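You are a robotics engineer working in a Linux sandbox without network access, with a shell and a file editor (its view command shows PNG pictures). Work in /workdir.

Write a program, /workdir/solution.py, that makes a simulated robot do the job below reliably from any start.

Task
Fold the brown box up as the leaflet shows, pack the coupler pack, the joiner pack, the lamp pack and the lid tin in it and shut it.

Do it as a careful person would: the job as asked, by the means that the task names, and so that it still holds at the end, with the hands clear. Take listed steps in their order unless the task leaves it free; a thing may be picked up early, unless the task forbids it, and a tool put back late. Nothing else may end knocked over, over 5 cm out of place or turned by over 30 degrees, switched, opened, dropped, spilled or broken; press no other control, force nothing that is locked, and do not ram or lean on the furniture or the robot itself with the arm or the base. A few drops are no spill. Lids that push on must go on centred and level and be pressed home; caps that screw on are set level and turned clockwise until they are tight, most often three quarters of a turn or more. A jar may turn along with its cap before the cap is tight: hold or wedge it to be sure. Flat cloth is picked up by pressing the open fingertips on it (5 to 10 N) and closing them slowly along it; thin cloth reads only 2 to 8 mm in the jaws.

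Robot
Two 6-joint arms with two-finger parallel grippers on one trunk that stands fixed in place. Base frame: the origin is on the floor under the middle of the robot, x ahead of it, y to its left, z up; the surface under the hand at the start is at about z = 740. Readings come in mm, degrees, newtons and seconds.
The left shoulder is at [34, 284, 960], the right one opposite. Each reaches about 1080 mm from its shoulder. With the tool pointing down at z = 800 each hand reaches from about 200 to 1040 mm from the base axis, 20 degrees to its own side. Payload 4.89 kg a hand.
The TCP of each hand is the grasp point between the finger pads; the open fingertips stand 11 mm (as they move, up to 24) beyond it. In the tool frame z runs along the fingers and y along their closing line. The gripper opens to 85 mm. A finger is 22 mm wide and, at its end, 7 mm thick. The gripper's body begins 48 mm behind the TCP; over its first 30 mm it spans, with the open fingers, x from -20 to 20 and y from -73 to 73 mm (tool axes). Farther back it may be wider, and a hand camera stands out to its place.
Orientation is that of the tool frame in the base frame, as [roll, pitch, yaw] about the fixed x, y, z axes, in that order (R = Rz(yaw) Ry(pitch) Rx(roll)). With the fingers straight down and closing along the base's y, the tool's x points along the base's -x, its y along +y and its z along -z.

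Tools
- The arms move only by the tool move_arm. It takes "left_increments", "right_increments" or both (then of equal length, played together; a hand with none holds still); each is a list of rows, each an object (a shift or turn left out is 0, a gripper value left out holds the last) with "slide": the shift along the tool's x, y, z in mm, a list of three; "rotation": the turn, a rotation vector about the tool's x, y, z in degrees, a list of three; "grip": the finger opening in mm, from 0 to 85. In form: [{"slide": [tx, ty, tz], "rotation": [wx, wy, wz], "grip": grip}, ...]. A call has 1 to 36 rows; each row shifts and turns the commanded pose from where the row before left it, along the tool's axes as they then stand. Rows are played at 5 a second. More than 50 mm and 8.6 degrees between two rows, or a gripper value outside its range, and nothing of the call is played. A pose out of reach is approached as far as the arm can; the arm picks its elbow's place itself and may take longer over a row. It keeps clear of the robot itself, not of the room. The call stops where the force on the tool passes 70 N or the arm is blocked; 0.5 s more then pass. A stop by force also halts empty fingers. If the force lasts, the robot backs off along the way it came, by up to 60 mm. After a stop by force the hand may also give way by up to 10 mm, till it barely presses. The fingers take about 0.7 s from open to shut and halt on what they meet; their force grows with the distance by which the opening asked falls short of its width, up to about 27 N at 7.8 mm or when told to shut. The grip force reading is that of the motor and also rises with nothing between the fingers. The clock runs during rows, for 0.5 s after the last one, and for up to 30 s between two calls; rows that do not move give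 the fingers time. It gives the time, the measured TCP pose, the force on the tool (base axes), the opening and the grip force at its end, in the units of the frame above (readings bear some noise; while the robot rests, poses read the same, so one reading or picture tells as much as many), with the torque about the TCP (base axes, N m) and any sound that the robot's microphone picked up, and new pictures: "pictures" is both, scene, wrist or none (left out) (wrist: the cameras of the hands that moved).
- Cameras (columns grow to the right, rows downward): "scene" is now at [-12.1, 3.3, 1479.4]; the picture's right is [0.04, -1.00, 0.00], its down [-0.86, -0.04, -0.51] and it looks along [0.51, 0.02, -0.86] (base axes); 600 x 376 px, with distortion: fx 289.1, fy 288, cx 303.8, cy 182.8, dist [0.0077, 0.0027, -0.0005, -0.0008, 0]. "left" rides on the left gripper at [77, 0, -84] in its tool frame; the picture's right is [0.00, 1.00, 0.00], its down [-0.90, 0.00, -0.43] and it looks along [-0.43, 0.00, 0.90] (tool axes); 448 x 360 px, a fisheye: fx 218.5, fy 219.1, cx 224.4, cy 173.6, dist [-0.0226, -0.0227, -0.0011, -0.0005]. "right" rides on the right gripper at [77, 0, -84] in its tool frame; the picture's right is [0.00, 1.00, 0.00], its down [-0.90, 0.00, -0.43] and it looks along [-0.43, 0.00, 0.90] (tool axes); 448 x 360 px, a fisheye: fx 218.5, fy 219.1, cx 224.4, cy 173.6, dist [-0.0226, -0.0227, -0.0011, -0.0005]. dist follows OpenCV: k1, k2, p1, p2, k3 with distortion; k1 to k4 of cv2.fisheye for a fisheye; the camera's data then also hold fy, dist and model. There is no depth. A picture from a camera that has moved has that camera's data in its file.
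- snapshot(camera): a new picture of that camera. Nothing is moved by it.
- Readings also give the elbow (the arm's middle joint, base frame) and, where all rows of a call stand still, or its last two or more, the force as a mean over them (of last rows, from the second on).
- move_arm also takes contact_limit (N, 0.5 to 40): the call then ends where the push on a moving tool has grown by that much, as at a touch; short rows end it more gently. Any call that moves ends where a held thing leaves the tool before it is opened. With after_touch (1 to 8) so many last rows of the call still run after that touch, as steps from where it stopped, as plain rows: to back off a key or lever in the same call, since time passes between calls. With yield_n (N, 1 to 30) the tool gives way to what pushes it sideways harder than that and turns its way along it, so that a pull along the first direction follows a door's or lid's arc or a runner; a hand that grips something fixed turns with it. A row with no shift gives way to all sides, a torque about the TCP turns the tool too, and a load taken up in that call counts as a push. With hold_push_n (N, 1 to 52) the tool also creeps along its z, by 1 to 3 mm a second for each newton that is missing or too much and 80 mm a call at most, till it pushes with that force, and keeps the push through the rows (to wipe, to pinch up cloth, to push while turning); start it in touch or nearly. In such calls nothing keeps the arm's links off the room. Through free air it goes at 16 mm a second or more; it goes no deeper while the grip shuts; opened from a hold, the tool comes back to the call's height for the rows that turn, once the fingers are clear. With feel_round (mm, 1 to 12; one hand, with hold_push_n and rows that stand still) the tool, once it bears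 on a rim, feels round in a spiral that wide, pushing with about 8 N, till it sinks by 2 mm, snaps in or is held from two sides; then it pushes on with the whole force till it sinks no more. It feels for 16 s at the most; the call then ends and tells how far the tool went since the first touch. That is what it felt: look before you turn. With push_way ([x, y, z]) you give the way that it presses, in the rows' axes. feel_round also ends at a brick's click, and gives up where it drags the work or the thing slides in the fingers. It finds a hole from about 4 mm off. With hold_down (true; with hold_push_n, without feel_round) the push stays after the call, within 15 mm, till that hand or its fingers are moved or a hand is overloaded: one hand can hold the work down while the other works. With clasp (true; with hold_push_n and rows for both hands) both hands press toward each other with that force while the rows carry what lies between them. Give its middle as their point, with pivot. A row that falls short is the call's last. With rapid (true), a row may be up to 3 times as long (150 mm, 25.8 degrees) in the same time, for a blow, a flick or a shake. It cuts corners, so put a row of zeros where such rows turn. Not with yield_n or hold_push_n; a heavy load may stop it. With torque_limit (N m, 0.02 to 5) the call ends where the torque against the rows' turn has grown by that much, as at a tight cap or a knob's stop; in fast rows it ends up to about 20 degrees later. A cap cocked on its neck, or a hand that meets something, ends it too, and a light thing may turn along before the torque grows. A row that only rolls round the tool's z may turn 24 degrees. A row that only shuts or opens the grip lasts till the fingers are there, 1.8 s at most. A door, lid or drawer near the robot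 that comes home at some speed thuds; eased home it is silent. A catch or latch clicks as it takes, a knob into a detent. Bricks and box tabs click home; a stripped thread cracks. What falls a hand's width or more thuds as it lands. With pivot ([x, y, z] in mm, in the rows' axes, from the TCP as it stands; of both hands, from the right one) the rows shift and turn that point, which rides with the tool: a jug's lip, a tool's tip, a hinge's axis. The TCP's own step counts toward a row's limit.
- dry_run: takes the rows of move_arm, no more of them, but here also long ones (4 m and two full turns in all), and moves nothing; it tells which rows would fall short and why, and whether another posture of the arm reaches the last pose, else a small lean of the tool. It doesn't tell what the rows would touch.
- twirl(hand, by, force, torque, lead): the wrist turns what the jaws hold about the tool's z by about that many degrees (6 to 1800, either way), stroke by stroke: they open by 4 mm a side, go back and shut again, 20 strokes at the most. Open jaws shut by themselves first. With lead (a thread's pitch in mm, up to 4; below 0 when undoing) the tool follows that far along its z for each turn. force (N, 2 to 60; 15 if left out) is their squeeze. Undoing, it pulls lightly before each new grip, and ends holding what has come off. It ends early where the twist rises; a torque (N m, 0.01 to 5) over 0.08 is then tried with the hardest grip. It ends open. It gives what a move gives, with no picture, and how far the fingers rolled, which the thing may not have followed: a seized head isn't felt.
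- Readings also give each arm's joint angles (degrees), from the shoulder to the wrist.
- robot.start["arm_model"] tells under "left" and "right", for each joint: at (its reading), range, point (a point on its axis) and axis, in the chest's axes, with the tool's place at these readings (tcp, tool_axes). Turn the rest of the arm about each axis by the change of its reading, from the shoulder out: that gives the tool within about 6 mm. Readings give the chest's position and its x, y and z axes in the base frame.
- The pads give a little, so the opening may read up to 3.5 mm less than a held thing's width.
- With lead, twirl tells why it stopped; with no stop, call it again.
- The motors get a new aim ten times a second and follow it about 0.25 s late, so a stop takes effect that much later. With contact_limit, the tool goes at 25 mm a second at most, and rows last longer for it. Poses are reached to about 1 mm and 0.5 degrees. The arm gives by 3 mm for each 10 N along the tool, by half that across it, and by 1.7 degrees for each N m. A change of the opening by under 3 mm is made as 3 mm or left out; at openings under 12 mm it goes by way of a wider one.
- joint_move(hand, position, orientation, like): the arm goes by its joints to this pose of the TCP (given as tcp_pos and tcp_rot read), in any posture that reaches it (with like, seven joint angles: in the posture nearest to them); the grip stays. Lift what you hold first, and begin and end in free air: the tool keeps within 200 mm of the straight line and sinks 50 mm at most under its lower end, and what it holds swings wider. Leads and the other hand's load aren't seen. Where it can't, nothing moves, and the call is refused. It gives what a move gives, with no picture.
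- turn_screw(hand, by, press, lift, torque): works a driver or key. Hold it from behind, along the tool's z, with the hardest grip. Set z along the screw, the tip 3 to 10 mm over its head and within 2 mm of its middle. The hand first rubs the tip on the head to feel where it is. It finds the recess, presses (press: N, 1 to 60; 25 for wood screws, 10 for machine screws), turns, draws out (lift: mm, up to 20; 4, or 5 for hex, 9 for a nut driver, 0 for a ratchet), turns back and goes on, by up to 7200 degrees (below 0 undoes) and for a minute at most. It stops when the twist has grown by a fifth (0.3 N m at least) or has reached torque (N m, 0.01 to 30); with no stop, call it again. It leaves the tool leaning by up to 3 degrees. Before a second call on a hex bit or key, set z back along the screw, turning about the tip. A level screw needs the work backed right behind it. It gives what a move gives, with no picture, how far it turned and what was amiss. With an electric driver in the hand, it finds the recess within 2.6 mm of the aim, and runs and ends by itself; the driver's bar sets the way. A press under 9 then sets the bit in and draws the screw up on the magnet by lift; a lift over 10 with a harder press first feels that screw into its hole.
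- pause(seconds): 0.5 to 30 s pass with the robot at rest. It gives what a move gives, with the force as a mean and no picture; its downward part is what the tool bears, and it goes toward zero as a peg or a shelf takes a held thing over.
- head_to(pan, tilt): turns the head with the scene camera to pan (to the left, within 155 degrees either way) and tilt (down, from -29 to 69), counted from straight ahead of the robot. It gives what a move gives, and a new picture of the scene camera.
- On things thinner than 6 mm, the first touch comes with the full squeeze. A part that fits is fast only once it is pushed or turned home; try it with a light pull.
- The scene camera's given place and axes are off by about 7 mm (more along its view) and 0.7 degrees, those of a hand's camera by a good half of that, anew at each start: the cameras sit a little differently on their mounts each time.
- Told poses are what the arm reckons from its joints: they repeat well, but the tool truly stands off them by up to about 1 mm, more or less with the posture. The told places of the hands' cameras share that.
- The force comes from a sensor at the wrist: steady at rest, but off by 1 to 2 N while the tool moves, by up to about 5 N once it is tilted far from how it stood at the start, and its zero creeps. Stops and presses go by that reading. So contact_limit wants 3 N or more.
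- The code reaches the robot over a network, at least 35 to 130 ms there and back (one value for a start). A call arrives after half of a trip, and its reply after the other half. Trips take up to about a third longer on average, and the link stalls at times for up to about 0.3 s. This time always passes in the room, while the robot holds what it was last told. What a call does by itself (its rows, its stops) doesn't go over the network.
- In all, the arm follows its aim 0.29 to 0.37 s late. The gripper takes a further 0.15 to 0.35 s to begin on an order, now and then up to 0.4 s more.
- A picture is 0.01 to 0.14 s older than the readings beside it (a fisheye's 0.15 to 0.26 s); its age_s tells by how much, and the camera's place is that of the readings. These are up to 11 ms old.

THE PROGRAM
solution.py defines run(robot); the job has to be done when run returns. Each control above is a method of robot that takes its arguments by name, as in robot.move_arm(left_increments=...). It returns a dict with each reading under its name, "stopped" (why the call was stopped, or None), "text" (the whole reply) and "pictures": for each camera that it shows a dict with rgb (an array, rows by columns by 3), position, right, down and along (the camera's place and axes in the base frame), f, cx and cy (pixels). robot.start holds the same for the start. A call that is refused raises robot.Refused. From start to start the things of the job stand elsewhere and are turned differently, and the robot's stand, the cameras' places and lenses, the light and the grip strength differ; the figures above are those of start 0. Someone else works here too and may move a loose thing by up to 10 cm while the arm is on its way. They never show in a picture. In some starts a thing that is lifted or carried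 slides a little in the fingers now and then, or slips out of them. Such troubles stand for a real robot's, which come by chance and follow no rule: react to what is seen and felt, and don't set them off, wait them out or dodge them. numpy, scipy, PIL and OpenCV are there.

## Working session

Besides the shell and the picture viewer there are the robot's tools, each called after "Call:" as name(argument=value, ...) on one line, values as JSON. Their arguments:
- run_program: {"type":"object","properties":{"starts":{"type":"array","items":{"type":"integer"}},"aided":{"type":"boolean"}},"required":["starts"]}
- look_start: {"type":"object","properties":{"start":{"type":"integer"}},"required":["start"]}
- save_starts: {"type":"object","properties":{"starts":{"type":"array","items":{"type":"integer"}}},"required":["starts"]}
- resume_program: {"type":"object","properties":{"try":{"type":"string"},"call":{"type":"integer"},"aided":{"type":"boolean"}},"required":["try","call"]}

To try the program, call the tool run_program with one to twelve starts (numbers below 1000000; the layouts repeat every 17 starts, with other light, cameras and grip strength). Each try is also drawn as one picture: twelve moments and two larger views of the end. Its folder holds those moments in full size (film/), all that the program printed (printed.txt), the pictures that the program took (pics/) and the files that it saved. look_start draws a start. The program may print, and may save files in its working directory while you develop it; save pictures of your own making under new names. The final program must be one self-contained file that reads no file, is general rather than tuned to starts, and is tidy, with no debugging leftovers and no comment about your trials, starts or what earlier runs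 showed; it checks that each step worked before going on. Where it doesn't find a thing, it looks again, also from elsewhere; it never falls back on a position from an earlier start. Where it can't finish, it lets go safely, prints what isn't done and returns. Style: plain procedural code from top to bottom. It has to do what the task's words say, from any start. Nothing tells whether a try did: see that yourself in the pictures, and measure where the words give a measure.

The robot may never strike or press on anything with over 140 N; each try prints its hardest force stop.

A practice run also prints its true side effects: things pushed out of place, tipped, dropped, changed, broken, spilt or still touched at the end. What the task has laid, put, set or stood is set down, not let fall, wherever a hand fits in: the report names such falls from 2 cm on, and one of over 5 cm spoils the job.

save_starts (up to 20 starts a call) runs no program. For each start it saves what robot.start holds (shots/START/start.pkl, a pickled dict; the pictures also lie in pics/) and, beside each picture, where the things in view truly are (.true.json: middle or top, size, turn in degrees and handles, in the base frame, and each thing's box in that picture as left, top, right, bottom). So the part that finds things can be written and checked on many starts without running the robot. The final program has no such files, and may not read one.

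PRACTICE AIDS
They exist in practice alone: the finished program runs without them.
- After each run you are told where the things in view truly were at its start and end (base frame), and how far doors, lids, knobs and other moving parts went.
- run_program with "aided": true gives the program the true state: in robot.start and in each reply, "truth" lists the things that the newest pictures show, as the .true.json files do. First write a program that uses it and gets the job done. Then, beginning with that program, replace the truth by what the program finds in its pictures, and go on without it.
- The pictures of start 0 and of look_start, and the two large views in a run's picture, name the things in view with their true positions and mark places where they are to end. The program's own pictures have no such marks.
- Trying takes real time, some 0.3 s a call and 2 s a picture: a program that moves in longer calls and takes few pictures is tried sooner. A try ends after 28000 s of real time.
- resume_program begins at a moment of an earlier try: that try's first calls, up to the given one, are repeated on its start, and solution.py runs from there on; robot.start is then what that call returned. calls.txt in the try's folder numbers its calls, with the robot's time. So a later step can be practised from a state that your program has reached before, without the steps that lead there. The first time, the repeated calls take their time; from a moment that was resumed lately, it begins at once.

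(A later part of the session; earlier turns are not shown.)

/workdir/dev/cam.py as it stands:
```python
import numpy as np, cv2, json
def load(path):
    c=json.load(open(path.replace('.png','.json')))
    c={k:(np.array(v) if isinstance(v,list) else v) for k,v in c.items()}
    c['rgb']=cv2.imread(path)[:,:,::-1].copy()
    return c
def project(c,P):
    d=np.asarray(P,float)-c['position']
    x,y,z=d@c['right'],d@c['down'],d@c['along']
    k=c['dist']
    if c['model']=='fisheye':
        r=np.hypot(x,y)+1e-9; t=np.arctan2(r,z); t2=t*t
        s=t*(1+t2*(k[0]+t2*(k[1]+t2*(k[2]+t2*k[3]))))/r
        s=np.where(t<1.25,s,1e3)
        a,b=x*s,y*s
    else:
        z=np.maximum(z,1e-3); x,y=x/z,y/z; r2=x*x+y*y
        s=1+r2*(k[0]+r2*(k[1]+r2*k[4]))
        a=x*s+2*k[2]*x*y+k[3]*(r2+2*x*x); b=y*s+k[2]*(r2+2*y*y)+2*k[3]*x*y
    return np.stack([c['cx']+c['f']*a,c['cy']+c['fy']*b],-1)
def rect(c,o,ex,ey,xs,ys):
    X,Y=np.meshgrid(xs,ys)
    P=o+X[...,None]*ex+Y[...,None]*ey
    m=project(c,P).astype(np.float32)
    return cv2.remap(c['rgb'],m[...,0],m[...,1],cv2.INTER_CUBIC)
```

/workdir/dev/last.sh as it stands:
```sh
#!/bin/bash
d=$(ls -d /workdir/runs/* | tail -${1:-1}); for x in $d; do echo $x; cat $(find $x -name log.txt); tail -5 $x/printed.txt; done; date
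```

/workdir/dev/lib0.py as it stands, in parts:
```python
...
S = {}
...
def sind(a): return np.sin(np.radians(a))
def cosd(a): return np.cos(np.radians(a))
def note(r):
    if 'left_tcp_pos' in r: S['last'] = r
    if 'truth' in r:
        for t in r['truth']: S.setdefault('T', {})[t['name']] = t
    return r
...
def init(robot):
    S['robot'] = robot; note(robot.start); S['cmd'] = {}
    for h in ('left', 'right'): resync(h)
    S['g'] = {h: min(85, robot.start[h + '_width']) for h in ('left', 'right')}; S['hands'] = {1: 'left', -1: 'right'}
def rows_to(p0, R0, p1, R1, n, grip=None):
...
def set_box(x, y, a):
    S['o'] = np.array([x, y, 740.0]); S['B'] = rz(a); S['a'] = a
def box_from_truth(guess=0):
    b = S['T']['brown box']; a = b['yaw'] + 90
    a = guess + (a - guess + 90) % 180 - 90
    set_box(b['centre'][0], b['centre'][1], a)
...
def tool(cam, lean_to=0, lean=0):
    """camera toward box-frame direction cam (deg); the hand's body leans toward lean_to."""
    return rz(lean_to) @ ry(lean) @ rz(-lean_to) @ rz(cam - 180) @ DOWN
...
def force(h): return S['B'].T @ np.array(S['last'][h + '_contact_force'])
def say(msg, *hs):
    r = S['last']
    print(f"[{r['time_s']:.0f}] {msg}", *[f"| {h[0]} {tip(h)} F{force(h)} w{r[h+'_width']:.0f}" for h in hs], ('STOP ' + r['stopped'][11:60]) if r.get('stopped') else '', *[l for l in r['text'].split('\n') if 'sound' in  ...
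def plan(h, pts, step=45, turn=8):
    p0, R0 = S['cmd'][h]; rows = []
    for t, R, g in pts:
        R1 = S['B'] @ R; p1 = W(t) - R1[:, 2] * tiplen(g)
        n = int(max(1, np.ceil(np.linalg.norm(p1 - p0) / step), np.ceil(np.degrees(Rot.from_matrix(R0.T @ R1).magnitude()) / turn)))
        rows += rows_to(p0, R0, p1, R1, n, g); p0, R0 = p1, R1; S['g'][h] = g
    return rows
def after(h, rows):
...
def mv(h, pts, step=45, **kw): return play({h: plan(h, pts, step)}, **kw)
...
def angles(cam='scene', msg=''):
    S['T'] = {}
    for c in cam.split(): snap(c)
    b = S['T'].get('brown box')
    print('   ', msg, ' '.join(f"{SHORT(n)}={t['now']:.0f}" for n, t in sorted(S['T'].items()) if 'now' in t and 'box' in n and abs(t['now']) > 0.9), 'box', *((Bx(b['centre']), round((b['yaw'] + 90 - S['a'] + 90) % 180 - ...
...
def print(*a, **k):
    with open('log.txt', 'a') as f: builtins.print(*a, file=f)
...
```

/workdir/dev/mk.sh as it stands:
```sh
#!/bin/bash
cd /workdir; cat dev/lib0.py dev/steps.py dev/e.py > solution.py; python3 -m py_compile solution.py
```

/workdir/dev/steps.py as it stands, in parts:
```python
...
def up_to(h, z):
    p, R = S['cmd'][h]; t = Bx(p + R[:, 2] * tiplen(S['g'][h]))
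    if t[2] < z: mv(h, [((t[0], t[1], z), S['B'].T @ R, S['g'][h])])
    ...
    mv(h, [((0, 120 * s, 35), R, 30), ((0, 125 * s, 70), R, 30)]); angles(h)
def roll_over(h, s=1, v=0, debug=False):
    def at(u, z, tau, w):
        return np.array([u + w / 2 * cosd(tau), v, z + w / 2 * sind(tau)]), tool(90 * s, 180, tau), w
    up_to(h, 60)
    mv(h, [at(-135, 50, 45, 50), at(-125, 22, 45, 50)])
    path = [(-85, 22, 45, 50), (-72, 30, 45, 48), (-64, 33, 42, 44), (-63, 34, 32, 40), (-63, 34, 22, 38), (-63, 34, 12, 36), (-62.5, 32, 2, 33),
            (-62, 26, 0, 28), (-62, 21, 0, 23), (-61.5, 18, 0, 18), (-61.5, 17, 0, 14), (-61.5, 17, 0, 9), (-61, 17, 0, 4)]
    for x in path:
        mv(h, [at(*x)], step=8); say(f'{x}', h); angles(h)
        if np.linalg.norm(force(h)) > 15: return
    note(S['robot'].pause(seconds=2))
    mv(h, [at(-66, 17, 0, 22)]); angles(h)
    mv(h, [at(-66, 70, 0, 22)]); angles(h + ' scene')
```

View /workdir/v/m.png

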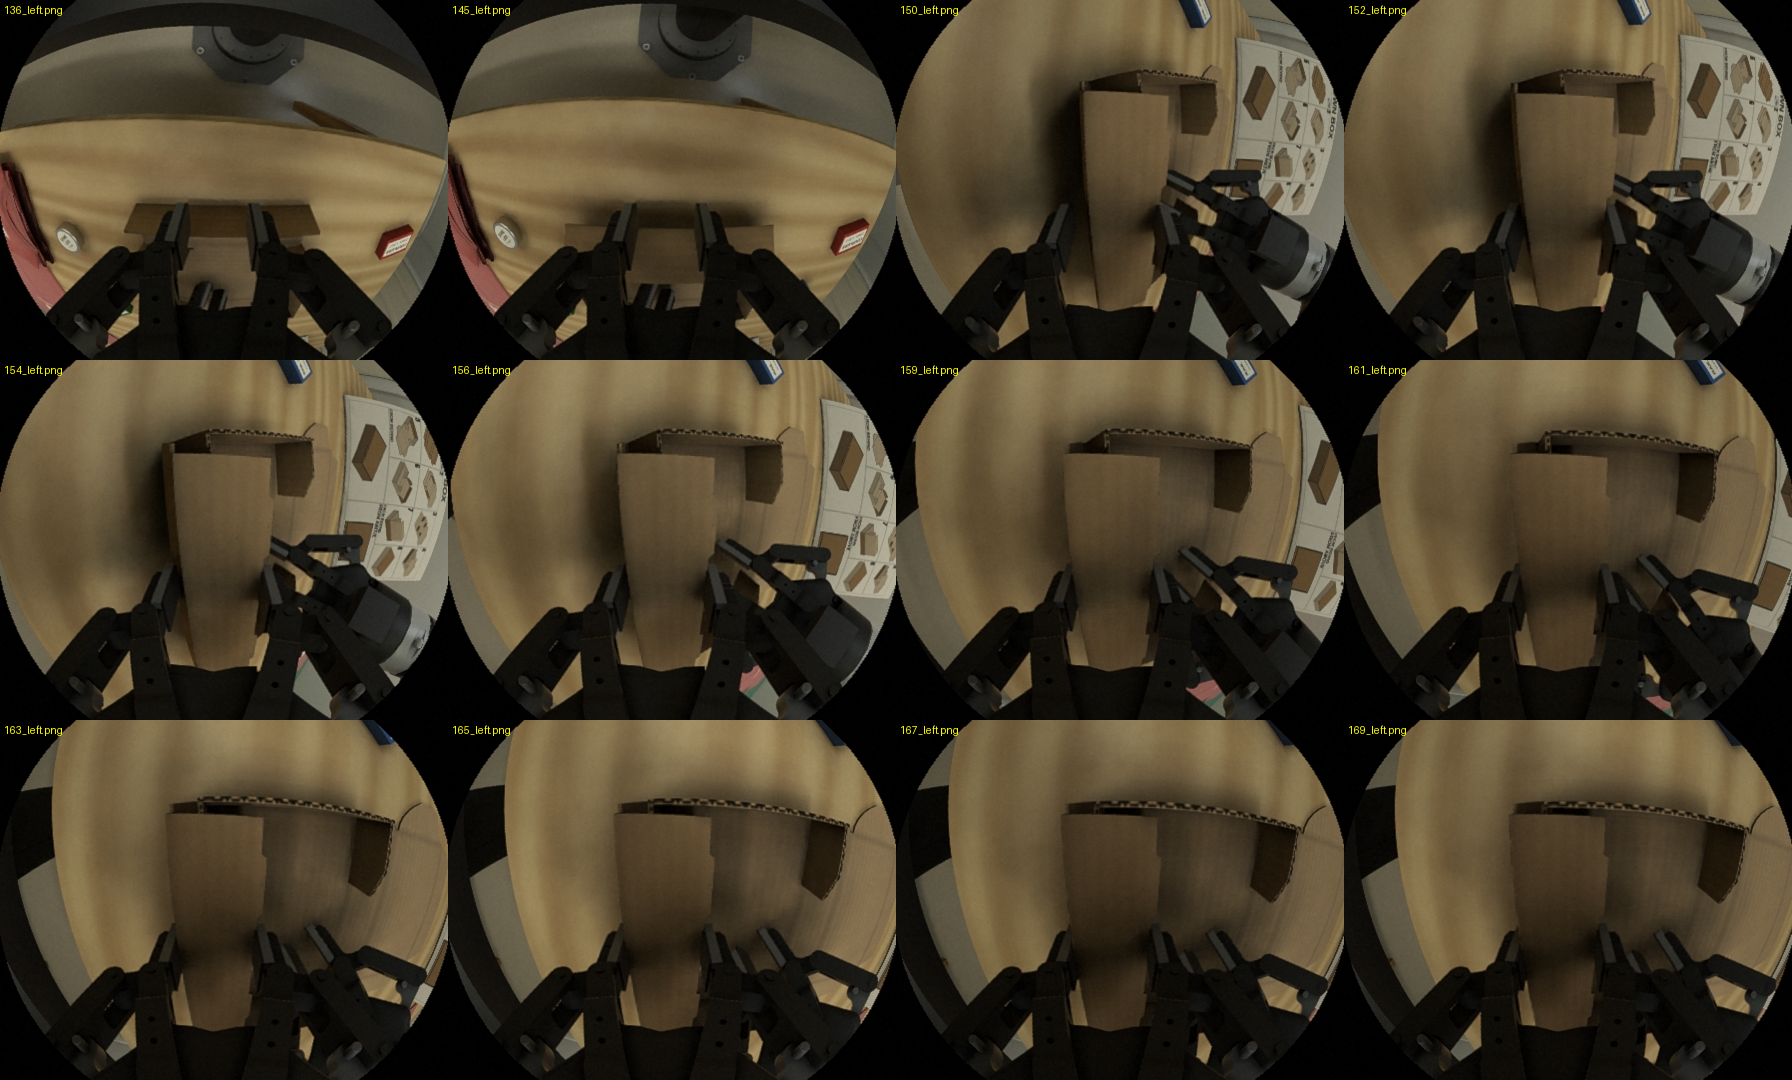

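```bash
cd /workdir && python3 - <<'EOF'
s=open('dev/lib0.py').read()
s=s.replace('''        rows += rows_to(p0, R0, p1, R1, n, g); p0, R0 = p1, R1; S['g'][h] = g
''','''        new = rows_to(p0, R0, p1, R1, n, g)
        for i, row in enumerate(new): row['grip'] = float(S['g'][h] + (g - S['g'][h]) * (i + 1) / n)
        rows += new; p0, R0 = p1, R1; S['g'][h] = g
''')
open('dev/lib0.py','w').write(s)
s=open('dev/steps.py').read()
s=s[:s.index('def roll_over')]
s+='''def roll_over(h, s=1, v=0, debug=False):
    def at(u, z, tau, w):
        return np.array([u + w / 2 * cosd(tau), v, z + w / 2 * sind(tau)]), tool(90 * s, 180, tau), w
    def arc(a, r=35): return (-59.3 - r * cosd(a) - 1.5 * sind(a), 1.5 + r * sind(a) - 1.5 * cosd(a), 45, 62)
    up_to(h, 60)
    mv(h, [at(-145, 50, 45, 62), at(-125, 15, 45, 62)])
    mv(h, [at(*arc(a)) for a in range(20, 90, 7)], step=15); say('scooped', h); angles(h)
    path = [(-62, 35, 45, 40), (-62, 35, 33, 38), (-62, 35, 19, 33), (-61.5, 34, 3, 26), (-61.3, 27, 0, 21), (-61, 22, 0, 16), (-61, 19, 0, 12), (-61, 17, 0, 8), (-60, 16, 0, 3), (-59, 13, 0, 0)]
    for x in path:
        mv(h, [at(*x)], step=4); say(f'{x}', h); angles(h)
        if np.linalg.norm(force(h)) > 25: return
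    note(S['robot'].pause(seconds=2))
    mv(h, [at(-67, 15, 0, 22)]); say('open', h); angles(h)
    mv(h, [at(-67, 70, 0, 22)]); angles(h + ' scene')
'''
open('dev/steps.py','w').write(s)
EOF
cat > dev/e.py <<'EOF'
def run(robot):
    init(robot); set_box(437, -70, 4)
    roll_over('left', 1, 15, True)
EOF
dev/mk.sh
```

```text
(no output)
```

Call:
resume_program(try="018_start0", call=119, aided=true)

```text
start 0: the program ran to its end; ended at 227 s after 30 calls; force stops 0; side effects: spares box is still touched; picture: runs/019_start0/film.png
truly, at the start (base frame, mm): brown box middle [433.0, -70.0, 741.0], turned -86.0 degrees; coupler pack middle [382.0, 185.0, 749.0], turned -80.0 degrees; brown box inside top [435.0, -70.0, 743.0], turned -86.0 degrees; joiner pack middle [504.0, 131.0, 749.0], turned 135.0 degrees; lamp pack middle [571.0, -254.0, 749.0], turned -46.0 degrees; lid tin middle [400.0, -284.0, 749.0], turned 128.0 degrees; folded red t-shirt middle [390.0, -487.0, 771.0], turned 1.0 degrees; brown box left back ear middle [506.0, 49.0, 741.0], turned to 0.0 degrees (shut 90.0, open 0.0); folded red t-shirt middle [397.0, -477.0, 750.0], turned -1.0 degrees; brown box left lid wing middle [587.0, 44.0, 741.0], turned to 0.0 degrees (shut 90.0, open 0.0); brown box left side middle [426.0, 44.0, 741.0], turned to 0.0 degrees (shut 90.0, open 0.0); brown box right back ear middle [522.0, -178.0, 741.0], turned to 0.0 degrees (shut 90.0, open 0.0); brown box right side middle [441.0, -184.0, 741.0], turned to 0.0 degrees (shut 90.0, open 0.0); brown box right lid wing middle [601.0, -162.0, 741.0], turned to 0.0 degrees (shut 90.0, open 0.0); brown box left front ear middle [341.0, 38.0, 741.0], turned to -0.0 degrees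 (shut 90.0, open 0.0); brown box right front ear middle [357.0, -189.0, 741.0], turned to -0.0 degrees (shut 90.0, open 0.0)
truly, at the end (base frame, mm): brown box middle [436.0, -70.0, 741.0], turned -86.0 degrees; coupler pack middle [382.0, 185.0, 749.0], turned -80.0 degrees; brown box inside top [438.0, -69.0, 743.0], turned -86.0 degrees; joiner pack middle [504.0, 131.0, 749.0], turned 135.0 degrees; lamp pack middle [571.0, -254.0, 749.0], turned -46.0 degrees; lid tin middle [400.0, -284.0, 749.0], turned 128.0 degrees; brown box inner wall middle [370.0, -74.0, 789.0], turned to 82.2 degrees (shut 90.0, open 0.0); brown box right back ear middle [499.0, -135.0, 767.0], turned to 84.7 degrees (shut 90.0, open 0.0); brown box wall top middle [349.0, -75.0, 781.0], turned to 30.8 degrees (shut 90.0, open 0.0); brown box back wall middle [518.0, -64.0, 741.0], turned to 0.2 degrees (shut 90.0, open 0.0); brown box front wall middle [363.0, -74.0, 759.0], turned to 52.3 degrees (shut 90.0, open 0.0); brown box right side middle [442.0, -164.0, 764.0], turned to 81.5 degrees (shut 90.0, open 0.0); brown box left front ear middle [374.0, -7.0, 768.0], turned to 87.2 degrees (shut 90.0, open 0.0); brown box left back ear middle [486.0, 4.0, 767.0], turned to 91.4 degrees (shut 90.0, open 0.0); brown box right front ear middle [383.0, -140.0, 768.0], turned to 87.0 degrees (shut 90.0, open 0.0); brown box left side middle [430.0, 25.0, 764.0], turned to 81.6 degrees (shut 90.0, open 0.0)
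truly, parts that move: brown box left back ear turns from 90 (shut) to 0 (open) degrees: 0 at the start, 0 to 91.5 on the way, 91.4 at the end; brown box left lid wing turns from 90 (shut) to 0 (open) degrees: 0 at the start, 0 to 0 on the way, 0 at the end; brown box left side turns from 90 (shut) to 0 (open) degrees: 0 at the start, 0 to 91.7 on the way, 81.6 at the end; brown box right back ear turns from 90 (shut) to 0 (open) degrees: 0 at the start, 0 to 84.8 on the way, 84.7 at the end; brown box right side turns from 90 (shut) to 0 (open) degrees: 0 at the start, 0 to 92 on the way, 81.5 at the end; brown box right lid wing turns from 90 (shut) to 0 (open) degrees: 0 at the start, 0 to 0 on the way, 0 at the end; brown box left front ear turns from 90 (shut) to 0 (open) degrees: -0 at the start, -0 to 90.6 on the way, 87.2 at the end; brown box right front ear turns from 90 (shut) to 0 (open) degrees: -0 at the start, -0 to 90 on the way, 87 at the end
```

```bash
cd /workdir && dev/last.sh
```

```text
/workdir/runs/019_start0
[204] scooped | l [-43.9  15.2  58.2] F[-3.4 -0.3 -0.7] w64 
     FW=79 IW=82 LBE=92 LFE=90 LS=82 RBE=85 RFE=88 RS=81 WT=9 box [0. 0. 1.] 0.0 0
[206] (-62, 35, 45, 40) | l [-47.8  14.9  50.3] F[-1.7  0.2  1.1] w40 
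     FW=86 IW=82 LBE=92 LFE=91 LS=82 RBE=85 RFE=89 RS=81 WT=9 box [0. 0. 1.] 0.0 0
[208] (-62, 35, 33, 38) | l [-46.4  14.8  45.5] F[-1.4 -0.2 -1.5] w38 
     FW=86 IW=82 LBE=92 LFE=91 LS=82 RBE=85 RFE=89 RS=81 WT=9 box [0. 0. 1.] 0.0 0
[209] (-62, 35, 19, 33) | l [-46.7  14.7  40.2] F[-0.6 -0.3  0.5] w32 
     FW=88 IW=97 LBE=92 LFE=91 LS=82 RBE=85 RFE=89 RS=81 WT=11 box [0. 0. 1.] 0.0 0
[212] (-61.5, 34, 3, 26) | l [-47.5  14.4  37.6] F[-1.2  1.5  6.5] w27 
     FW=90 IW=109 LBE=92 LFE=90 LS=82 RBE=85 RFE=90 RS=82 WT=14 box [0. 0. 1.] 0.0 0
[213] (-61.3, 27, 0, 21) | l [-49.2  14.2  34. ] F[ 0.6  0.9 13.9] w25 
     FW=90 IW=114 LBE=92 LFE=90 LS=84 RBE=85 RFE=90 RS=84 WT=19 box [0. 0. 1.] 0.0 0
[215] (-61, 22, 0, 16) | l [-50.9  14.3  28.6] F[ 1.3  0.9 15.6] w21 
     FW=90 IW=119 LBE=92 LFE=90 LS=85 RBE=85 RFE=90 RS=85 WT=28 box [-1.   0.1  1. ] 0.0 0
[217] (-61, 19, 0, 12) | l [-53.3  14.1  24.5] F[-0.7  3.3 13.9] w16 
     FW=90 IW=124 LBE=92 LFE=90 LS=87 RBE=85 RFE=90 RS=87 WT=38 box [-1.   0.1  1. ] 0.0 0
[219] (-61, 17, 0, 8) | l [-55.2  14.3  22. ] F[ 0.7 -0.4 11.1] w12 
     FW=90 IW=122 LBE=91 LFE=90 LS=87 RBE=85 RFE=90 RS=87 WT=51 box [-1.   0.1  1. ] 0.0 0
[220] (-60, 16, 0, 3) | l [-56.4  14.5  20.4] F[ 2.3 -1.4  9.6] w9 
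     FW=91 IW=121 LBE=91 LFE=90 LS=88 RBE=85 RFE=90 RS=88 WT=58 box [-1.   0.1  1. ] 0.0 0
[222] (-59, 13, 0, 0) | l [-56.4  14.5  20.3] F[ 1.9  0.8 18. ] w9 
     FW=91 IW=120 LBE=91 LFE=90 LS=88 RBE=85 RFE=90 RS=88 WT=59 box [-1.   0.1  1. ] 0.0 0
[226] open | l [-55.4  15.5  15. ] F[2.3 0.  1.6] w23 
     FW=90 IW=117 LBE=91 LFE=90 LS=88 RBE=85 RFE=90 RS=88 WT=48 box [-1.   0.1  1. ] 0.0 0
     FW=52 IW=82 LBE=91 LFE=87 LS=82 RBE=85 RFE=87 RS=82 WT=31 box [-1.   0.1  1. ] 0.0 0
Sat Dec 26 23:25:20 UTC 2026
```

```bash
cd /workdir && cat runs/019_start0/calls.txt | tail -14 | tr '\n' ';'
cat > dev/e.py <<'EOF'
def run(robot):
    init(robot); set_box(436, -70, 4)
    h = 'left'; S['g'][h] = 0
    for z in (12, 9, 6, 3, 0):
        mv(h, [((-56.4, 14.5, z), tool(90), 0)], step=2); say(f'{z}', h); angles(h)
        print(S['last']['left_gripper_force'])
    mv(h, [((-56.4, 14.5, 14), tool(90), 0)], step=2); say(f'up', h); angles(h)
    mv(h, [((-56.4, 14.5, 14), tool(90), 25)], step=2); say(f'open', h); angles(h)
    mv(h, [((-56.4, 14.5, 70), tool(90), 25)]); say(f'out', h); angles(h)
EOF
dev/mk.sh
```

```text
136 217.1 s move_arm;137 217.1 s snapshot;138 218.9 s move_arm;139 219.0 s snapshot;140 220.5 s move_arm;141 220.6 s snapshot;142 221.5 s move_arm;143 221.5 s snapshot;144 224.1 s pause;145 225.6 s move_arm;146 225.6 s snapshot;147 226.7 s move_arm;148 226.8 s snapshot;149 226.8 s snapshot;
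```

Call:
resume_program(try="019_start0", call=143, aided=true)

```text
start 0: the program ran to its end; ended at 232 s after 16 calls; force stops 0; side effects: spares box is still touched; picture: runs/020_start0/film.png
truly, at the start (base frame, mm): brown box middle [433.0, -70.0, 741.0], turned -86.0 degrees; coupler pack middle [382.0, 185.0, 749.0], turned -80.0 degrees; brown box inside top [435.0, -70.0, 743.0], turned -86.0 degrees; joiner pack middle [504.0, 131.0, 749.0], turned 135.0 degrees; lamp pack middle [571.0, -254.0, 749.0], turned -46.0 degrees; lid tin middle [400.0, -284.0, 749.0], turned 128.0 degrees; folded red t-shirt middle [390.0, -487.0, 771.0], turned 1.0 degrees; brown box left back ear middle [506.0, 49.0, 741.0], turned to 0.0 degrees (shut 90.0, open 0.0); folded red t-shirt middle [397.0, -477.0, 750.0], turned -1.0 degrees; brown box left lid wing middle [587.0, 44.0, 741.0], turned to 0.0 degrees (shut 90.0, open 0.0); brown box left side middle [426.0, 44.0, 741.0], turned to 0.0 degrees (shut 90.0, open 0.0); brown box right back ear middle [522.0, -178.0, 741.0], turned to 0.0 degrees (shut 90.0, open 0.0); brown box right side middle [441.0, -184.0, 741.0], turned to 0.0 degrees (shut 90.0, open 0.0); brown box right lid wing middle [601.0, -162.0, 741.0], turned to 0.0 degrees (shut 90.0, open 0.0); brown box left front ear middle [341.0, 38.0, 741.0], turned to -0.0 degrees (shut 90.0, open 0.0); brown box right front ear middle [357.0, -189.0, 741.0], turned to -0.0 degrees (shut 90.0, open 0.0)
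truly, at the end (base frame, mm): brown box middle [435.0, -69.0, 741.0], turned -86.0 degrees; coupler pack middle [382.0, 185.0, 749.0], turned -80.0 degrees; brown box inside top [437.0, -69.0, 743.0], turned -86.0 degrees; joiner pack middle [504.0, 131.0, 749.0], turned 135.0 degrees; lamp pack middle [571.0, -254.0, 749.0], turned -46.0 degrees; lid tin middle [400.0, -284.0, 749.0], turned 128.0 degrees; brown box inner wall middle [369.0, -73.0, 789.0], turned to 81.7 degrees (shut 90.0, open 0.0); brown box wall top middle [348.0, -75.0, 781.0], turned to 31.7 degrees (shut 90.0, open 0.0); brown box right back ear middle [498.0, -134.0, 767.0], turned to 84.7 degrees (shut 90.0, open 0.0); brown box back wall middle [517.0, -63.0, 742.0], turned to 0.7 degrees (shut 90.0, open 0.0); brown box front wall middle [362.0, -74.0, 759.0], turned to 52.3 degrees (shut 90.0, open 0.0); brown box right side middle [441.0, -163.0, 764.0], turned to 82.1 degrees (shut 90.0, open 0.0); brown box left front ear middle [373.0, -6.0, 768.0], turned to 86.7 degrees (shut 90.0, open 0.0); brown box left back ear middle [485.0, 4.0, 767.0], turned to 91.4 degrees (shut 90.0, open 0.0); brown box right front ear middle [382.0, -139.0, 768.0], turned to 86.6 degrees (shut 90.0, open 0.0); brown box left side middle [429.0, 26.0, 764.0], turned to 82.0 degrees (shut 90.0, open 0.0)
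truly, parts that move: brown box left back ear turns from 90 (shut) to 0 (open) degrees: 0 at the start, 0 to 91.5 on the way, 91.4 at the end; brown box left lid wing turns from 90 (shut) to 0 (open) degrees: 0 at the start, 0 to 0 on the way, 0 at the end; brown box left side turns from 90 (shut) to 0 (open) degrees: 0 at the start, 0 to 87.9 on the way, 82 at the end; brown box right back ear turns from 90 (shut) to 0 (open) degrees: 0 at the start, 0 to 84.7 on the way, 84.7 at the end; brown box right side turns from 90 (shut) to 0 (open) degrees: 0 at the start, 0 to 87.9 on the way, 82.1 at the end; brown box right lid wing turns from 90 (shut) to 0 (open) degrees: 0 at the start, 0 to 0 on the way, 0 at the end; brown box left front ear turns from 90 (shut) to 0 (open) degrees: -0 at the start, -0 to 90.6 on the way, 86.7 at the end; brown box right front ear turns from 90 (shut) to 0 (open) degrees: -0 at the start, -0 to 90 on the way, 86.6 at the end
```

```bash
cd /workdir && dev/last.sh
```

```text
/workdir/runs/020_start0
[223] 12 | l [-55.4  14.1  18.6] F[ 3.9  1.5 20.6] w9 
     FW=91 IW=120 LBE=91 LFE=90 LS=88 RBE=85 RFE=90 RS=88 WT=60 box [0. 0. 1.] 0.0 0
18.3
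[224] 9 | l [-55.4  13.6  15.7] F[ 4.2  1.6 20.6] w9 
     FW=90 IW=119 LBE=91 LFE=90 LS=88 RBE=85 RFE=90 RS=88 WT=60 box [0. 0. 1.] 0.0 0
18.1
[225] 6 | l [-55.8  13.5  13.1] F[ 4.3  1.3 20.8] w9 
     FW=90 IW=119 LBE=91 LFE=90 LS=88 RBE=85 RFE=90 RS=88 WT=60 box [0. 0. 1.] 0.0 0
18.2
[226] 3 | l [-55.6  13.6   9.7] F[ 3.9 -1.5 21.3] w9 
     FW=90 IW=119 LBE=91 LFE=90 LS=88 RBE=85 RFE=90 RS=88 WT=60 box [0. 0. 1.] 0.0 0
17.8
[227] 0 | l [-55.9  13.6   7.3] F[ 3.9 -1.4 20.6] w9 
     FW=90 IW=119 LBE=91 LFE=90 LS=88 RBE=85 RFE=90 RS=88 WT=61 box [0. 0. 1.] 0.0 0
18.4
[229] up | l [-56.4  14.4   7.9] F[ 5.4 -3.9 -3.1] w9 
     FW=90 IW=119 LBE=91 LFE=90 LS=88 RBE=85 RFE=90 RS=88 WT=60 box [-0.9  1.1  2. ] 0.0 1
[231] open | l [-57.9  15.4  12.3] F[ 2.2 -1.2  0.8] w26 
     FW=90 IW=120 LBE=91 LFE=90 LS=88 RBE=85 RFE=90 RS=88 WT=48 box [-0.9  1.1  1. ] 0.0 0
[232] out | l [-58.5  15.   67.7] F[ 0.4 -0.5 -0.4] w25 
     FW=52 IW=82 LBE=91 LFE=87 LS=82 RBE=85 RFE=87 RS=82 WT=32 box [-0.9  1.1  1. ] 0.0 0
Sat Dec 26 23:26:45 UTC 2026
```

```bash
cd /workdir && cat > dev/e.py <<'EOF'
def run(robot):
    init(robot); set_box(436, -70, 4)
    h = 'right'; S['g']['left'] = 0
    mv('left', [((-56.4, 14.5, 19), tool(90), 12)]); say('loose', 'left'); angles('left')
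    R = tool(-90, -90, 25)
    up_to(h, 90)
    mv(h, [((20, -80, 90), R, 0), ((-55, -65, 80), R, 0), ((-55, -65, 62), R, 0)]); say('over', h)
    for z in (58, 55, 52, 49, 46, 43, 40):
        mv(h, [((-55, -65, z), R, 0)], step=2); say(f'{z}', h, 'left'); angles('left')
        if force(h)[2] > 40: break
    mv('left', [((-56.4, 14.5, 19), tool(90), 0)]); say('squeeze', h, 'left'); angles('left')
    mv(h, [((-55, -65, 80), R, 0)])
    h = 'left'
    mv(h, [((-56.4, 14.5, 19), tool(90), 25)], step=2); say(f'open', h); angles(h)
    mv(h, [((-56.4, 14.5, 70), tool(90), 25)]); say(f'out', h); angles(h)
EOF
dev/mk.sh
```

```text
(no output)
```

Call:
resume_program(try="019_start0", call=143, aided=true)

```text
start 0: the program ran to its end; ended at 243 s after 25 calls; force stops 0; side effects: spares box front is still touched; spares box inner is still touched; picture: runs/021_start0/film.png
truly, at the start (base frame, mm): brown box middle [433.0, -70.0, 741.0], turned -86.0 degrees; coupler pack middle [382.0, 185.0, 749.0], turned -80.0 degrees; brown box inside top [435.0, -70.0, 743.0], turned -86.0 degrees; joiner pack middle [504.0, 131.0, 749.0], turned 135.0 degrees; lamp pack middle [571.0, -254.0, 749.0], turned -46.0 degrees; lid tin middle [400.0, -284.0, 749.0], turned 128.0 degrees; folded red t-shirt middle [390.0, -487.0, 771.0], turned 1.0 degrees; brown box left back ear middle [506.0, 49.0, 741.0], turned to 0.0 degrees (shut 90.0, open 0.0); folded red t-shirt middle [397.0, -477.0, 750.0], turned -1.0 degrees; brown box left lid wing middle [587.0, 44.0, 741.0], turned to 0.0 degrees (shut 90.0, open 0.0); brown box left side middle [426.0, 44.0, 741.0], turned to 0.0 degrees (shut 90.0, open 0.0); brown box right back ear middle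 [522.0, -178.0, 741.0], turned to 0.0 degrees (shut 90.0, open 0.0); brown box right side middle [441.0, -184.0, 741.0], turned to 0.0 degrees (shut 90.0, open 0.0); brown box right lid wing middle [601.0, -162.0, 741.0], turned to 0.0 degrees (shut 90.0, open 0.0); brown box left front ear middle [341.0, 38.0, 741.0], turned to -0.0 degrees (shut 90.0, open 0.0); brown box right front ear middle [357.0, -189.0, 741.0], turned to -0.0 degrees (shut 90.0, open 0.0)
truly, at the end (base frame, mm): brown box middle [425.0, -68.0, 781.0], turned -88.0 degrees; coupler pack middle [382.0, 185.0, 749.0], turned -80.0 degrees; brown box inside top [427.0, -68.0, 782.0], turned -88.0 degrees; joiner pack middle [504.0, 131.0, 749.0], turned 135.0 degrees; lamp pack middle [571.0, -254.0, 749.0], turned -46.0 degrees; lid tin middle [400.0, -284.0, 749.0], turned 128.0 degrees; brown box wall top middle [372.0, -79.0, 833.0], turned to 47.9 degrees (shut 90.0, open 0.0); brown box inner wall middle [385.0, -76.0, 816.0], turned to 101.4 degrees (shut 90.0, open 0.0); brown box front wall middle [368.0, -75.0, 809.0], turned to 87.5 degrees (shut 90.0, open 0.0); brown box left front ear middle [371.0, -12.0, 822.0], turned to 89.3 degrees (shut 90.0, open 0.0); brown box right side middle [430.0, -163.0, 785.0], turned to 87.6 degrees (shut 90.0, open 0.0); brown box left side middle [425.0, 19.0, 821.0], turned to 87.6 degrees (shut 90.0, open 0.0); brown box right back ear middle [487.0, -135.0, 785.0], turned to 84.7 degrees (shut 90.0, open 0.0); brown box left back ear middle [481.0, -4.0, 811.0], turned to 91.2 degrees (shut 90.0, open 0.0); brown box back wall middle [507.0, -64.0, 773.0], turned to 0.9 degrees (shut 90.0, open 0.0); brown box lid middle [583.0, -61.0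, 767.0], turned to 0.8 degrees (shut 90.0, open 0.0)
truly, parts that move: brown box left back ear turns from 90 (shut) to 0 (open) degrees: 0 at the start, 0 to 91.4 on the way, 91.2 at the end; brown box left lid wing turns from 90 (shut) to 0 (open) degrees: 0 at the start, 0 to 0 on the way, 0 at the end; brown box left side turns from 90 (shut) to 0 (open) degrees: 0 at the start, 0 to 88.5 on the way, 87.6 at the end; brown box right back ear turns from 90 (shut) to 0 (open) degrees: 0 at the start, 0 to 84.7 on the way, 84.7 at the end; brown box right side turns from 90 (shut) to 0 (open) degrees: 0 at the start, 0 to 88.5 on the way, 87.6 at the end; brown box right lid wing turns from 90 (shut) to 0 (open) degrees: 0 at the start, 0 to 0 on the way, 0 at the end; brown box left front ear turns from 90 (shut) to 0 (open) degrees: -0 at the start, -0 to 90 on the way, 89.3 at the end; brown box right front ear turns from 90 (shut) to 0 (open) degrees: -0 at the start, -0 to 90 on the way, 89.3 at the end
```

```bash
cd /workdir && dev/last.sh
```

```text
/workdir/runs/021_start0
[223] loose | l [-56.8  15.   17.5] F[ 4.6 -0.9  1.8] w13 
     FW=91 IW=120 LBE=91 LFE=90 LS=88 RBE=85 RFE=90 RS=88 WT=57 box [0. 0. 1.] 0.0 0
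[228] over | r [-55.2 -65.3  62.6] F[ 0.   0.4 -0.5] w0 
[229] 58 | r [-55.1 -65.5  58.5] F[ 0.4  0.6 -0.9] w0 | l [-58.   15.3  17.2] F[ 0.8 -0.4  0.4] w13 
     FW=90 IW=121 LBE=91 LFE=90 LS=88 RBE=85 RFE=90 RS=88 WT=50 box [-4.   0.3  1. ] 0.0 0
[230] 55 | r [-55.1 -65.5  55.8] F[-0.1  0.3  2. ] w0 | l [-58.   15.3  17.2] F[ 0.6 -0.3  0.1] w13 
     FW=90 IW=121 LBE=91 LFE=90 LS=88 RBE=85 RFE=90 RS=88 WT=50 box [-4.   0.3  1. ] 0.0 0
[231] 52 | r [-55.  -65.5  55.1] F[-0.5  0.2  7.7] w0 | l [-58.   15.3  17.1] F[ 1.1 -0.8  0.5] w13 
     FW=90 IW=121 LBE=91 LFE=90 LS=88 RBE=85 RFE=90 RS=88 WT=50 box [-4.   0.3  1. ] 0.0 0
[232] 49 | r [-54.3 -65.4  54.3] F[-1.2  0.8 15.4] w0 | l [-58.2  15.3  17.1] F[ 0.2 -0.8  0. ] w13 
     FW=90 IW=117 LBE=91 LFE=90 LS=88 RBE=85 RFE=90 RS=88 WT=55 box [-4.   0.3  2. ] 0.0 0
[233] 46 | r [-53.8 -65.5  53.2] F[ 1.   1.2 19.1] w0 | l [-58.3  15.3  17.1] F[ 0.4 -0.7  0. ] w12 
     FW=90 IW=108 LBE=91 LFE=90 LS=88 RBE=85 RFE=90 RS=88 WT=65 box [-4.   0.3  2. ] 0.0 0
[235] 43 | r [-54.1 -65.6  53.9] F[-1.3  0.8  5.5] w0 | l [-58.1  15.3  17.3] F[-0.3 -0.7  0.8] w13 STOP row 2 (left hand): the held thing left the tool; 
     FW=90 IW=108 LBE=91 LFE=90 LS=88 RBE=85 RFE=90 RS=88 WT=65 box [-4.   0.3  1. ] 0.0 0
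[237] 40 | r [-53.3 -65.3  52.2] F[-3.4  1.  34.7] w0 | l [-58.3  15.3  17.1] F[ 0.5 -1.  -0.2] w12 
     FW=90 IW=104 LBE=91 LFE=90 LS=88 RBE=85 RFE=90 RS=88 WT=70 box [-4.   0.3  1. ] 0.0 0
[239] squeeze | r [-51.7 -66.2  47.3] F[ 4.6 -1.7 19.8] w0 | l [-60.3  15.5  17.1] F[-3.3 -1.   0.8] w10 
     FW=90 IW=106 LBE=91 LFE=90 LS=88 RBE=85 RFE=90 RS=88 WT=74 box [-5.1 -0.6  2. ] -2.0 0
[241] open | l [-58.   15.8  17.3] F[ 0.7 -0.   0.9] w26 
     FW=88 IW=103 LBE=91 LFE=89 LS=88 RBE=85 RFE=89 RS=88 WT=51 box [-9.   0.6  1. ] 0.0 0
[242] out | l [-56.6  14.6  70. ] F[-0.6  0.   0.1] w26 
     FW=88 IW=101 LBE=91 LFE=89 LS=88 RBE=85 RFE=89 RS=88 WT=48 box [-10.8   2.8  41. ] -2.0 12
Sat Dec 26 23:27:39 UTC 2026
```

```bash
cd /workdir && cat > dev/e.py <<'EOF'
def run(robot):
    init(robot); set_box(436, -70, 4)
    h = 'right'; S['g']['left'] = 0
    R = tool(-90, -90, 25)
    up_to(h, 90); angles('left'); box_from_truth(0)
    u = -56.5
    mv(h, [((20, -80, 90), R, 0), ((u, -65, 80), R, 0), ((u, -65, 62), R, 0)]); say('over', h, 'left')
    for z in (55, 52, 49, 46, 43, 40, 37, 34):
        r = mv(h, [((u, -65, z), R, 0)], step=2); say(f'{z}', h, 'left'); angles('left')
        if force(h)[2] > 55: break
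    print(r['text'])
    mv(h, [((u, -65, 80), R, 0)]); angles('left')
    h = 'left'
    mv(h, [((-56.4, 14.5, 19), tool(90), 25)], step=2); say(f'open', h); angles(h)
EOF
dev/mk.sh
```

```text
(no output)
```

Call:
resume_program(try="019_start0", call=143, aided=true)

```text
start 0: the program ran to its end; ended at 238 s after 23 calls; force stops 0; side effects: none; picture: runs/022_start0/film.png
truly, at the start (base frame, mm): brown box middle [433.0, -70.0, 741.0], turned -86.0 degrees; coupler pack middle [382.0, 185.0, 749.0], turned -80.0 degrees; brown box inside top [435.0, -70.0, 743.0], turned -86.0 degrees; joiner pack middle [504.0, 131.0, 749.0], turned 135.0 degrees; lamp pack middle [571.0, -254.0, 749.0], turned -46.0 degrees; lid tin middle [400.0, -284.0, 749.0], turned 128.0 degrees; folded red t-shirt middle [390.0, -487.0, 771.0], turned 1.0 degrees; brown box left back ear middle [506.0, 49.0, 741.0], turned to 0.0 degrees (shut 90.0, open 0.0); folded red t-shirt middle [397.0, -477.0, 750.0], turned -1.0 degrees; brown box left lid wing middle [587.0, 44.0, 741.0], turned to 0.0 degrees (shut 90.0, open 0.0); brown box left side middle [426.0, 44.0, 741.0], turned to 0.0 degrees (shut 90.0, open 0.0); brown box right back ear middle [522.0, -178.0, 741.0], turned to 0.0 degrees (shut 90.0, open 0.0); brown box right side middle [441.0, -184.0, 741.0], turned to 0.0 degrees (shut 90.0, open 0.0); brown box right lid wing middle [601.0, -162.0, 741.0], turned to 0.0 degrees (shut 90.0, open 0.0); brown box left front ear middle [341.0, 38.0, 741.0], turned to -0.0 degrees (shut 90.0, open 0.0); brown box right front ear middle [357.0, -189.0, 741.0], turned to -0.0 degrees (shut 90.0, open 0.0)
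truly, at the end (base frame, mm): brown box middle [435.0, -69.0, 742.0], turned -86.0 degrees; coupler pack middle [382.0, 185.0, 749.0], turned -80.0 degrees; brown box inside top [437.0, -69.0, 743.0], turned -86.0 degrees; joiner pack middle [504.0, 131.0, 749.0], turned 135.0 degrees; lamp pack middle [571.0, -254.0, 749.0], turned -46.0 degrees; lid tin middle [400.0, -284.0, 749.0], turned 128.0 degrees; brown box wall top middle [379.0, -73.0, 787.0], turned to 78.8 degrees (shut 90.0, open 0.0); brown box inner wall middle [383.0, -73.0, 766.0], turned to 100.2 degrees (shut 90.0, open 0.0); brown box front wall middle [376.0, -73.0, 764.0], turned to 89.5 degrees (shut 90.0, open 0.0); brown box left front ear middle [375.0, -10.0, 765.0], turned to 89.6 degrees (shut 90.0, open 0.0); brown box right side middle [442.0, -161.0, 764.0], turned to 88.8 degrees (shut 90.0, open 0.0); brown box left side middle [429.0, 23.0, 764.0], turned to 88.8 degrees (shut 90.0, open 0.0); brown box left back ear middle [485.0, 1.0, 764.0], turned to 91.4 degrees (shut 90.0, open 0.0); brown box right back ear middle [498.0, -131.0, 764.0], turned to 84.7 degrees (shut 90.0, open 0.0); brown box back wall middle [517.0, -63.0, 742.0], turned to -0.0 degrees (shut 90.0, open 0.0); brown box lid middle [593.0, -58.0, 742.0], turned to 0.0 degrees (shut 90.0, open 0.0)
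truly, parts that move: brown box left back ear turns from 90 (shut) to 0 (open) degrees: 0 at the start, 0 to 91.4 on the way, 91.4 at the end; brown box left lid wing turns from 90 (shut) to 0 (open) degrees: 0 at the start, 0 to 0 on the way, 0 at the end; brown box left side turns from 90 (shut) to 0 (open) degrees: 0 at the start, 0 to 88.8 on the way, 88.8 at the end; brown box right back ear turns from 90 (shut) to 0 (open) degrees: 0 at the start, 0 to 84.7 on the way, 84.7 at the end; brown box right side turns from 90 (shut) to 0 (open) degrees: 0 at the start, 0 to 88.8 on the way, 88.8 at the end; brown box right lid wing turns from 90 (shut) to 0 (open) degrees: 0 at the start, 0 to 0 on the way, 0 at the end; brown box left front ear turns from 90 (shut) to 0 (open) degrees: -0 at the start, -0 to 90 on the way, 89.6 at the end; brown box right front ear turns from 90 (shut) to 0 (open) degrees: -0 at the start, -0 to 90 on the way, 89.6 at the end
```

```bash
cd /workdir && dev/last.sh
```

```text
/workdir/runs/022_start0
     FW=91 IW=120 LBE=91 LFE=90 LS=88 RBE=85 RFE=90 RS=88 WT=60 box [0. 0. 2.] 0.0 0
[225] over | r [-56.9 -64.2  62.5] F[ 0.6  0.3 -0.5] w0 | l [-55.6  14.   20.1] F[ 1.7  1.  17.1] w9 
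[227] 55 | r [-57.1 -64.1  55.4] F[0.1 0.6 1. ] w0 | l [-55.6  14.   20.1] F[ 0.6  0.9 17.6] w9 
     FW=90 IW=119 LBE=91 LFE=90 LS=88 RBE=85 RFE=90 RS=88 WT=60 box [0. 0. 2.] 0.0 0
[228] 52 | r [-56.6 -64.3  54.5] F[-2.2  3.   6.9] w0 | l [-55.6  14.   20.1] F[ 1.   0.4 17.7] w9 
     FW=90 IW=119 LBE=91 LFE=90 LS=88 RBE=85 RFE=90 RS=88 WT=60 box [0. 0. 2.] 0.0 0
[229] 49 | r [-56.6 -64.4  54.1] F[-2.5  0.7 14.5] w0 | l [-55.6  13.9  20. ] F[ 1.4  0.2 17.4] w9 
     FW=90 IW=119 LBE=91 LFE=90 LS=88 RBE=85 RFE=90 RS=88 WT=61 box [0. 0. 2.] 0.0 0
[230] 46 | r [-56.4 -64.3  53.9] F[-4.3  0.6 23.5] w0 | l [-55.6  13.8  19.6] F[ 2.  -0.3 16.4] w9 
     FW=90 IW=116 LBE=91 LFE=90 LS=88 RBE=85 RFE=90 RS=88 WT=64 box [0. 0. 2.] 0.0 0
[231] 43 | r [-55.8 -64.4  52.9] F[-5.6  0.8 30.9] w0 | l [-55.3  14.   18.5] F[ 3.4 -0.6 11.8] w10 
     FW=90 IW=106 LBE=91 LFE=90 LS=88 RBE=85 RFE=90 RS=88 WT=74 box [0. 0. 2.] 0.0 0
[232] 40 | r [-55.4 -64.4  52.4] F[-7.3  0.9 37.6] w0 | l [-55.5  14.2  18. ] F[ 4.  -0.6 10.9] w10  heard: click, click
     FW=90 IW=101 LBE=91 LFE=90 LS=89 RBE=85 RFE=90 RS=89 WT=79 box [0.1 1.  2. ] 0.0 0
[234] 37 | r [-55.3 -64.4  52.2] F[-7.1  1.  47.2] w0 | l [-55.4  14.2  18. ] F[ 3.8 -0.9 11.1] w10 
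     FW=90 IW=101 LBE=91 LFE=90 LS=89 RBE=85 RFE=90 RS=89 WT=80 box [0.1 1.  2. ] 0.0 0
[235] 34 | r [-55.  -64.5  52.1] F[-8.   1.5 52.8] w0 | l [-55.5  14.2  17.9] F[ 3.9 -1.4 11.5] w10 
     FW=90 IW=100 LBE=91 LFE=90 LS=89 RBE=85 RFE=90 RS=89 WT=80 box [0.1 1.  2. ] 0.0 0
time_s: 234.9
left_tcp_pos: [379.7, -59.5, 781.8]
left_tcp_rot: [-179.9, 0.5, 94.3]
left_contact_force: [4.0, -1.1, 11.5]
left_moment: [0.17, 0.22, -0.01]
left_width: 9.6
left_gripper_force: 19.0
left_joint angles: [42.7, 30.1, 0.0, 110.9, 141.3, 89.6, -43.0]
left_elbow: [211.9, 269.9, 1328.0]
right_tcp_pos: [386.2, -148.5, 813.7]
right_tcp_rot: [-179.5, 25.6, -85.6]
right_contact_force: [-8.1, 0.9, 52.8]
right_moment: [-0.06, 0.1, 0.08]
right_width: 0.0
right_gripper_force: 17.0
right_joint angles: [5.5, 9.5, 0.0, 143.6, 154.1, 64.4, -88.6]
right_elbow: [129.0, -406.0, 1379.1]
right joints allow a turn about the tool's z of: [260.0, -80.0]
chest position: [-0.6, 0.2, 960.0]
chest axes: [[1.0, 0.0, 0.0009], [0.0, 1.0, -0.0003], [-0.0009, 0.0003, 1.0]]
head pan, tilt: [2.5, 59.3]
     FW=90 IW=100 LBE=91 LFE=90 LS=89 RBE=85 RFE=90 RS=89 WT=80 box [0.1 1.  2. ] 0.0 0
[238] open | l [-58.3  15.   16.5] F[ 0.5 -0.1  0.6] w24 
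     FW=90 IW=100 LBE=91 LFE=90 LS=89 RBE=85 RFE=90 RS=89 WT=79 box [-0.9  1.1  2. ] 0.0 0
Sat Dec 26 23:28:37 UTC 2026
```

```bash
cd /workdir && ls runs/00[2-6]*/pics | head -60; cat runs/022_start0/calls.txt | tail -3
```

```text
runs/002_start13/pics:
000_left.json
000_left.png
000_right.json
000_right.png
000_scene.json
000_scene.png

runs/003_start7/pics:
000_left.json
000_left.png
000_right.json
000_right.png
000_scene.json
000_scene.png
004_left.json
004_left.png
008_left.json
008_left.png
011_left.json
011_left.png
015_left.json
015_left.png
018_left.json
018_left.png
022_left.json
022_left.png
025_left.json
025_left.png
029_left.json
029_left.png
033_left.json
033_left.png
036_left.json
036_left.png
040_left.json
040_left.png
041_scene.json
041_scene.png

runs/004_start0/pics:
000_left.json
000_left.png
000_right.json
000_right.png
000_scene.json
000_scene.png
034_scene.json
034_scene.png
036_scene.json
036_scene.png
038_scene.json
038_scene.png
040_scene.json
040_scene.png
042_scene.json
042_scene.png
044_scene.json
044_scene.png
046_scene.json
164 236.1 s snapshot
165 237.8 s move_arm
166 237.8 s snapshot
```

```bash
cd /workdir && cat > /tmp/r.py <<'EOF'
import sys; sys.path.insert(0,'dev')
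from cam import *
c=load('start0/pics/000_left.png')
import glob
out=[]
for f in ['shots/11/pics/000_left.png','shots/3/pics/000_right.png']:
    c=load(f); t=json.load(open(f.replace('.png','.true.json')))
    t=t if isinstance(t,list) else t.get('things',t)
    b=[x for x in t if x['name']=='brown box'][0]
    a=np.radians(b['yaw']+90); ex=np.array([np.cos(a),np.sin(a),0]); ey=np.array([-np.sin(a),np.cos(a),0])
    if ex[0]<0: ex,ey=-ex,-ey
    o=np.array([*b['centre'][:2],743.])
    out.append(rect(c,o,ex,-ey,np.arange(-170,270,.5),np.arange(-150,150,.5)))
cv2.imwrite('v/a.png',np.hstack(out)[:,:,::-1])
EOF
python3 /tmp/r.py
```

```text
(no output)
```

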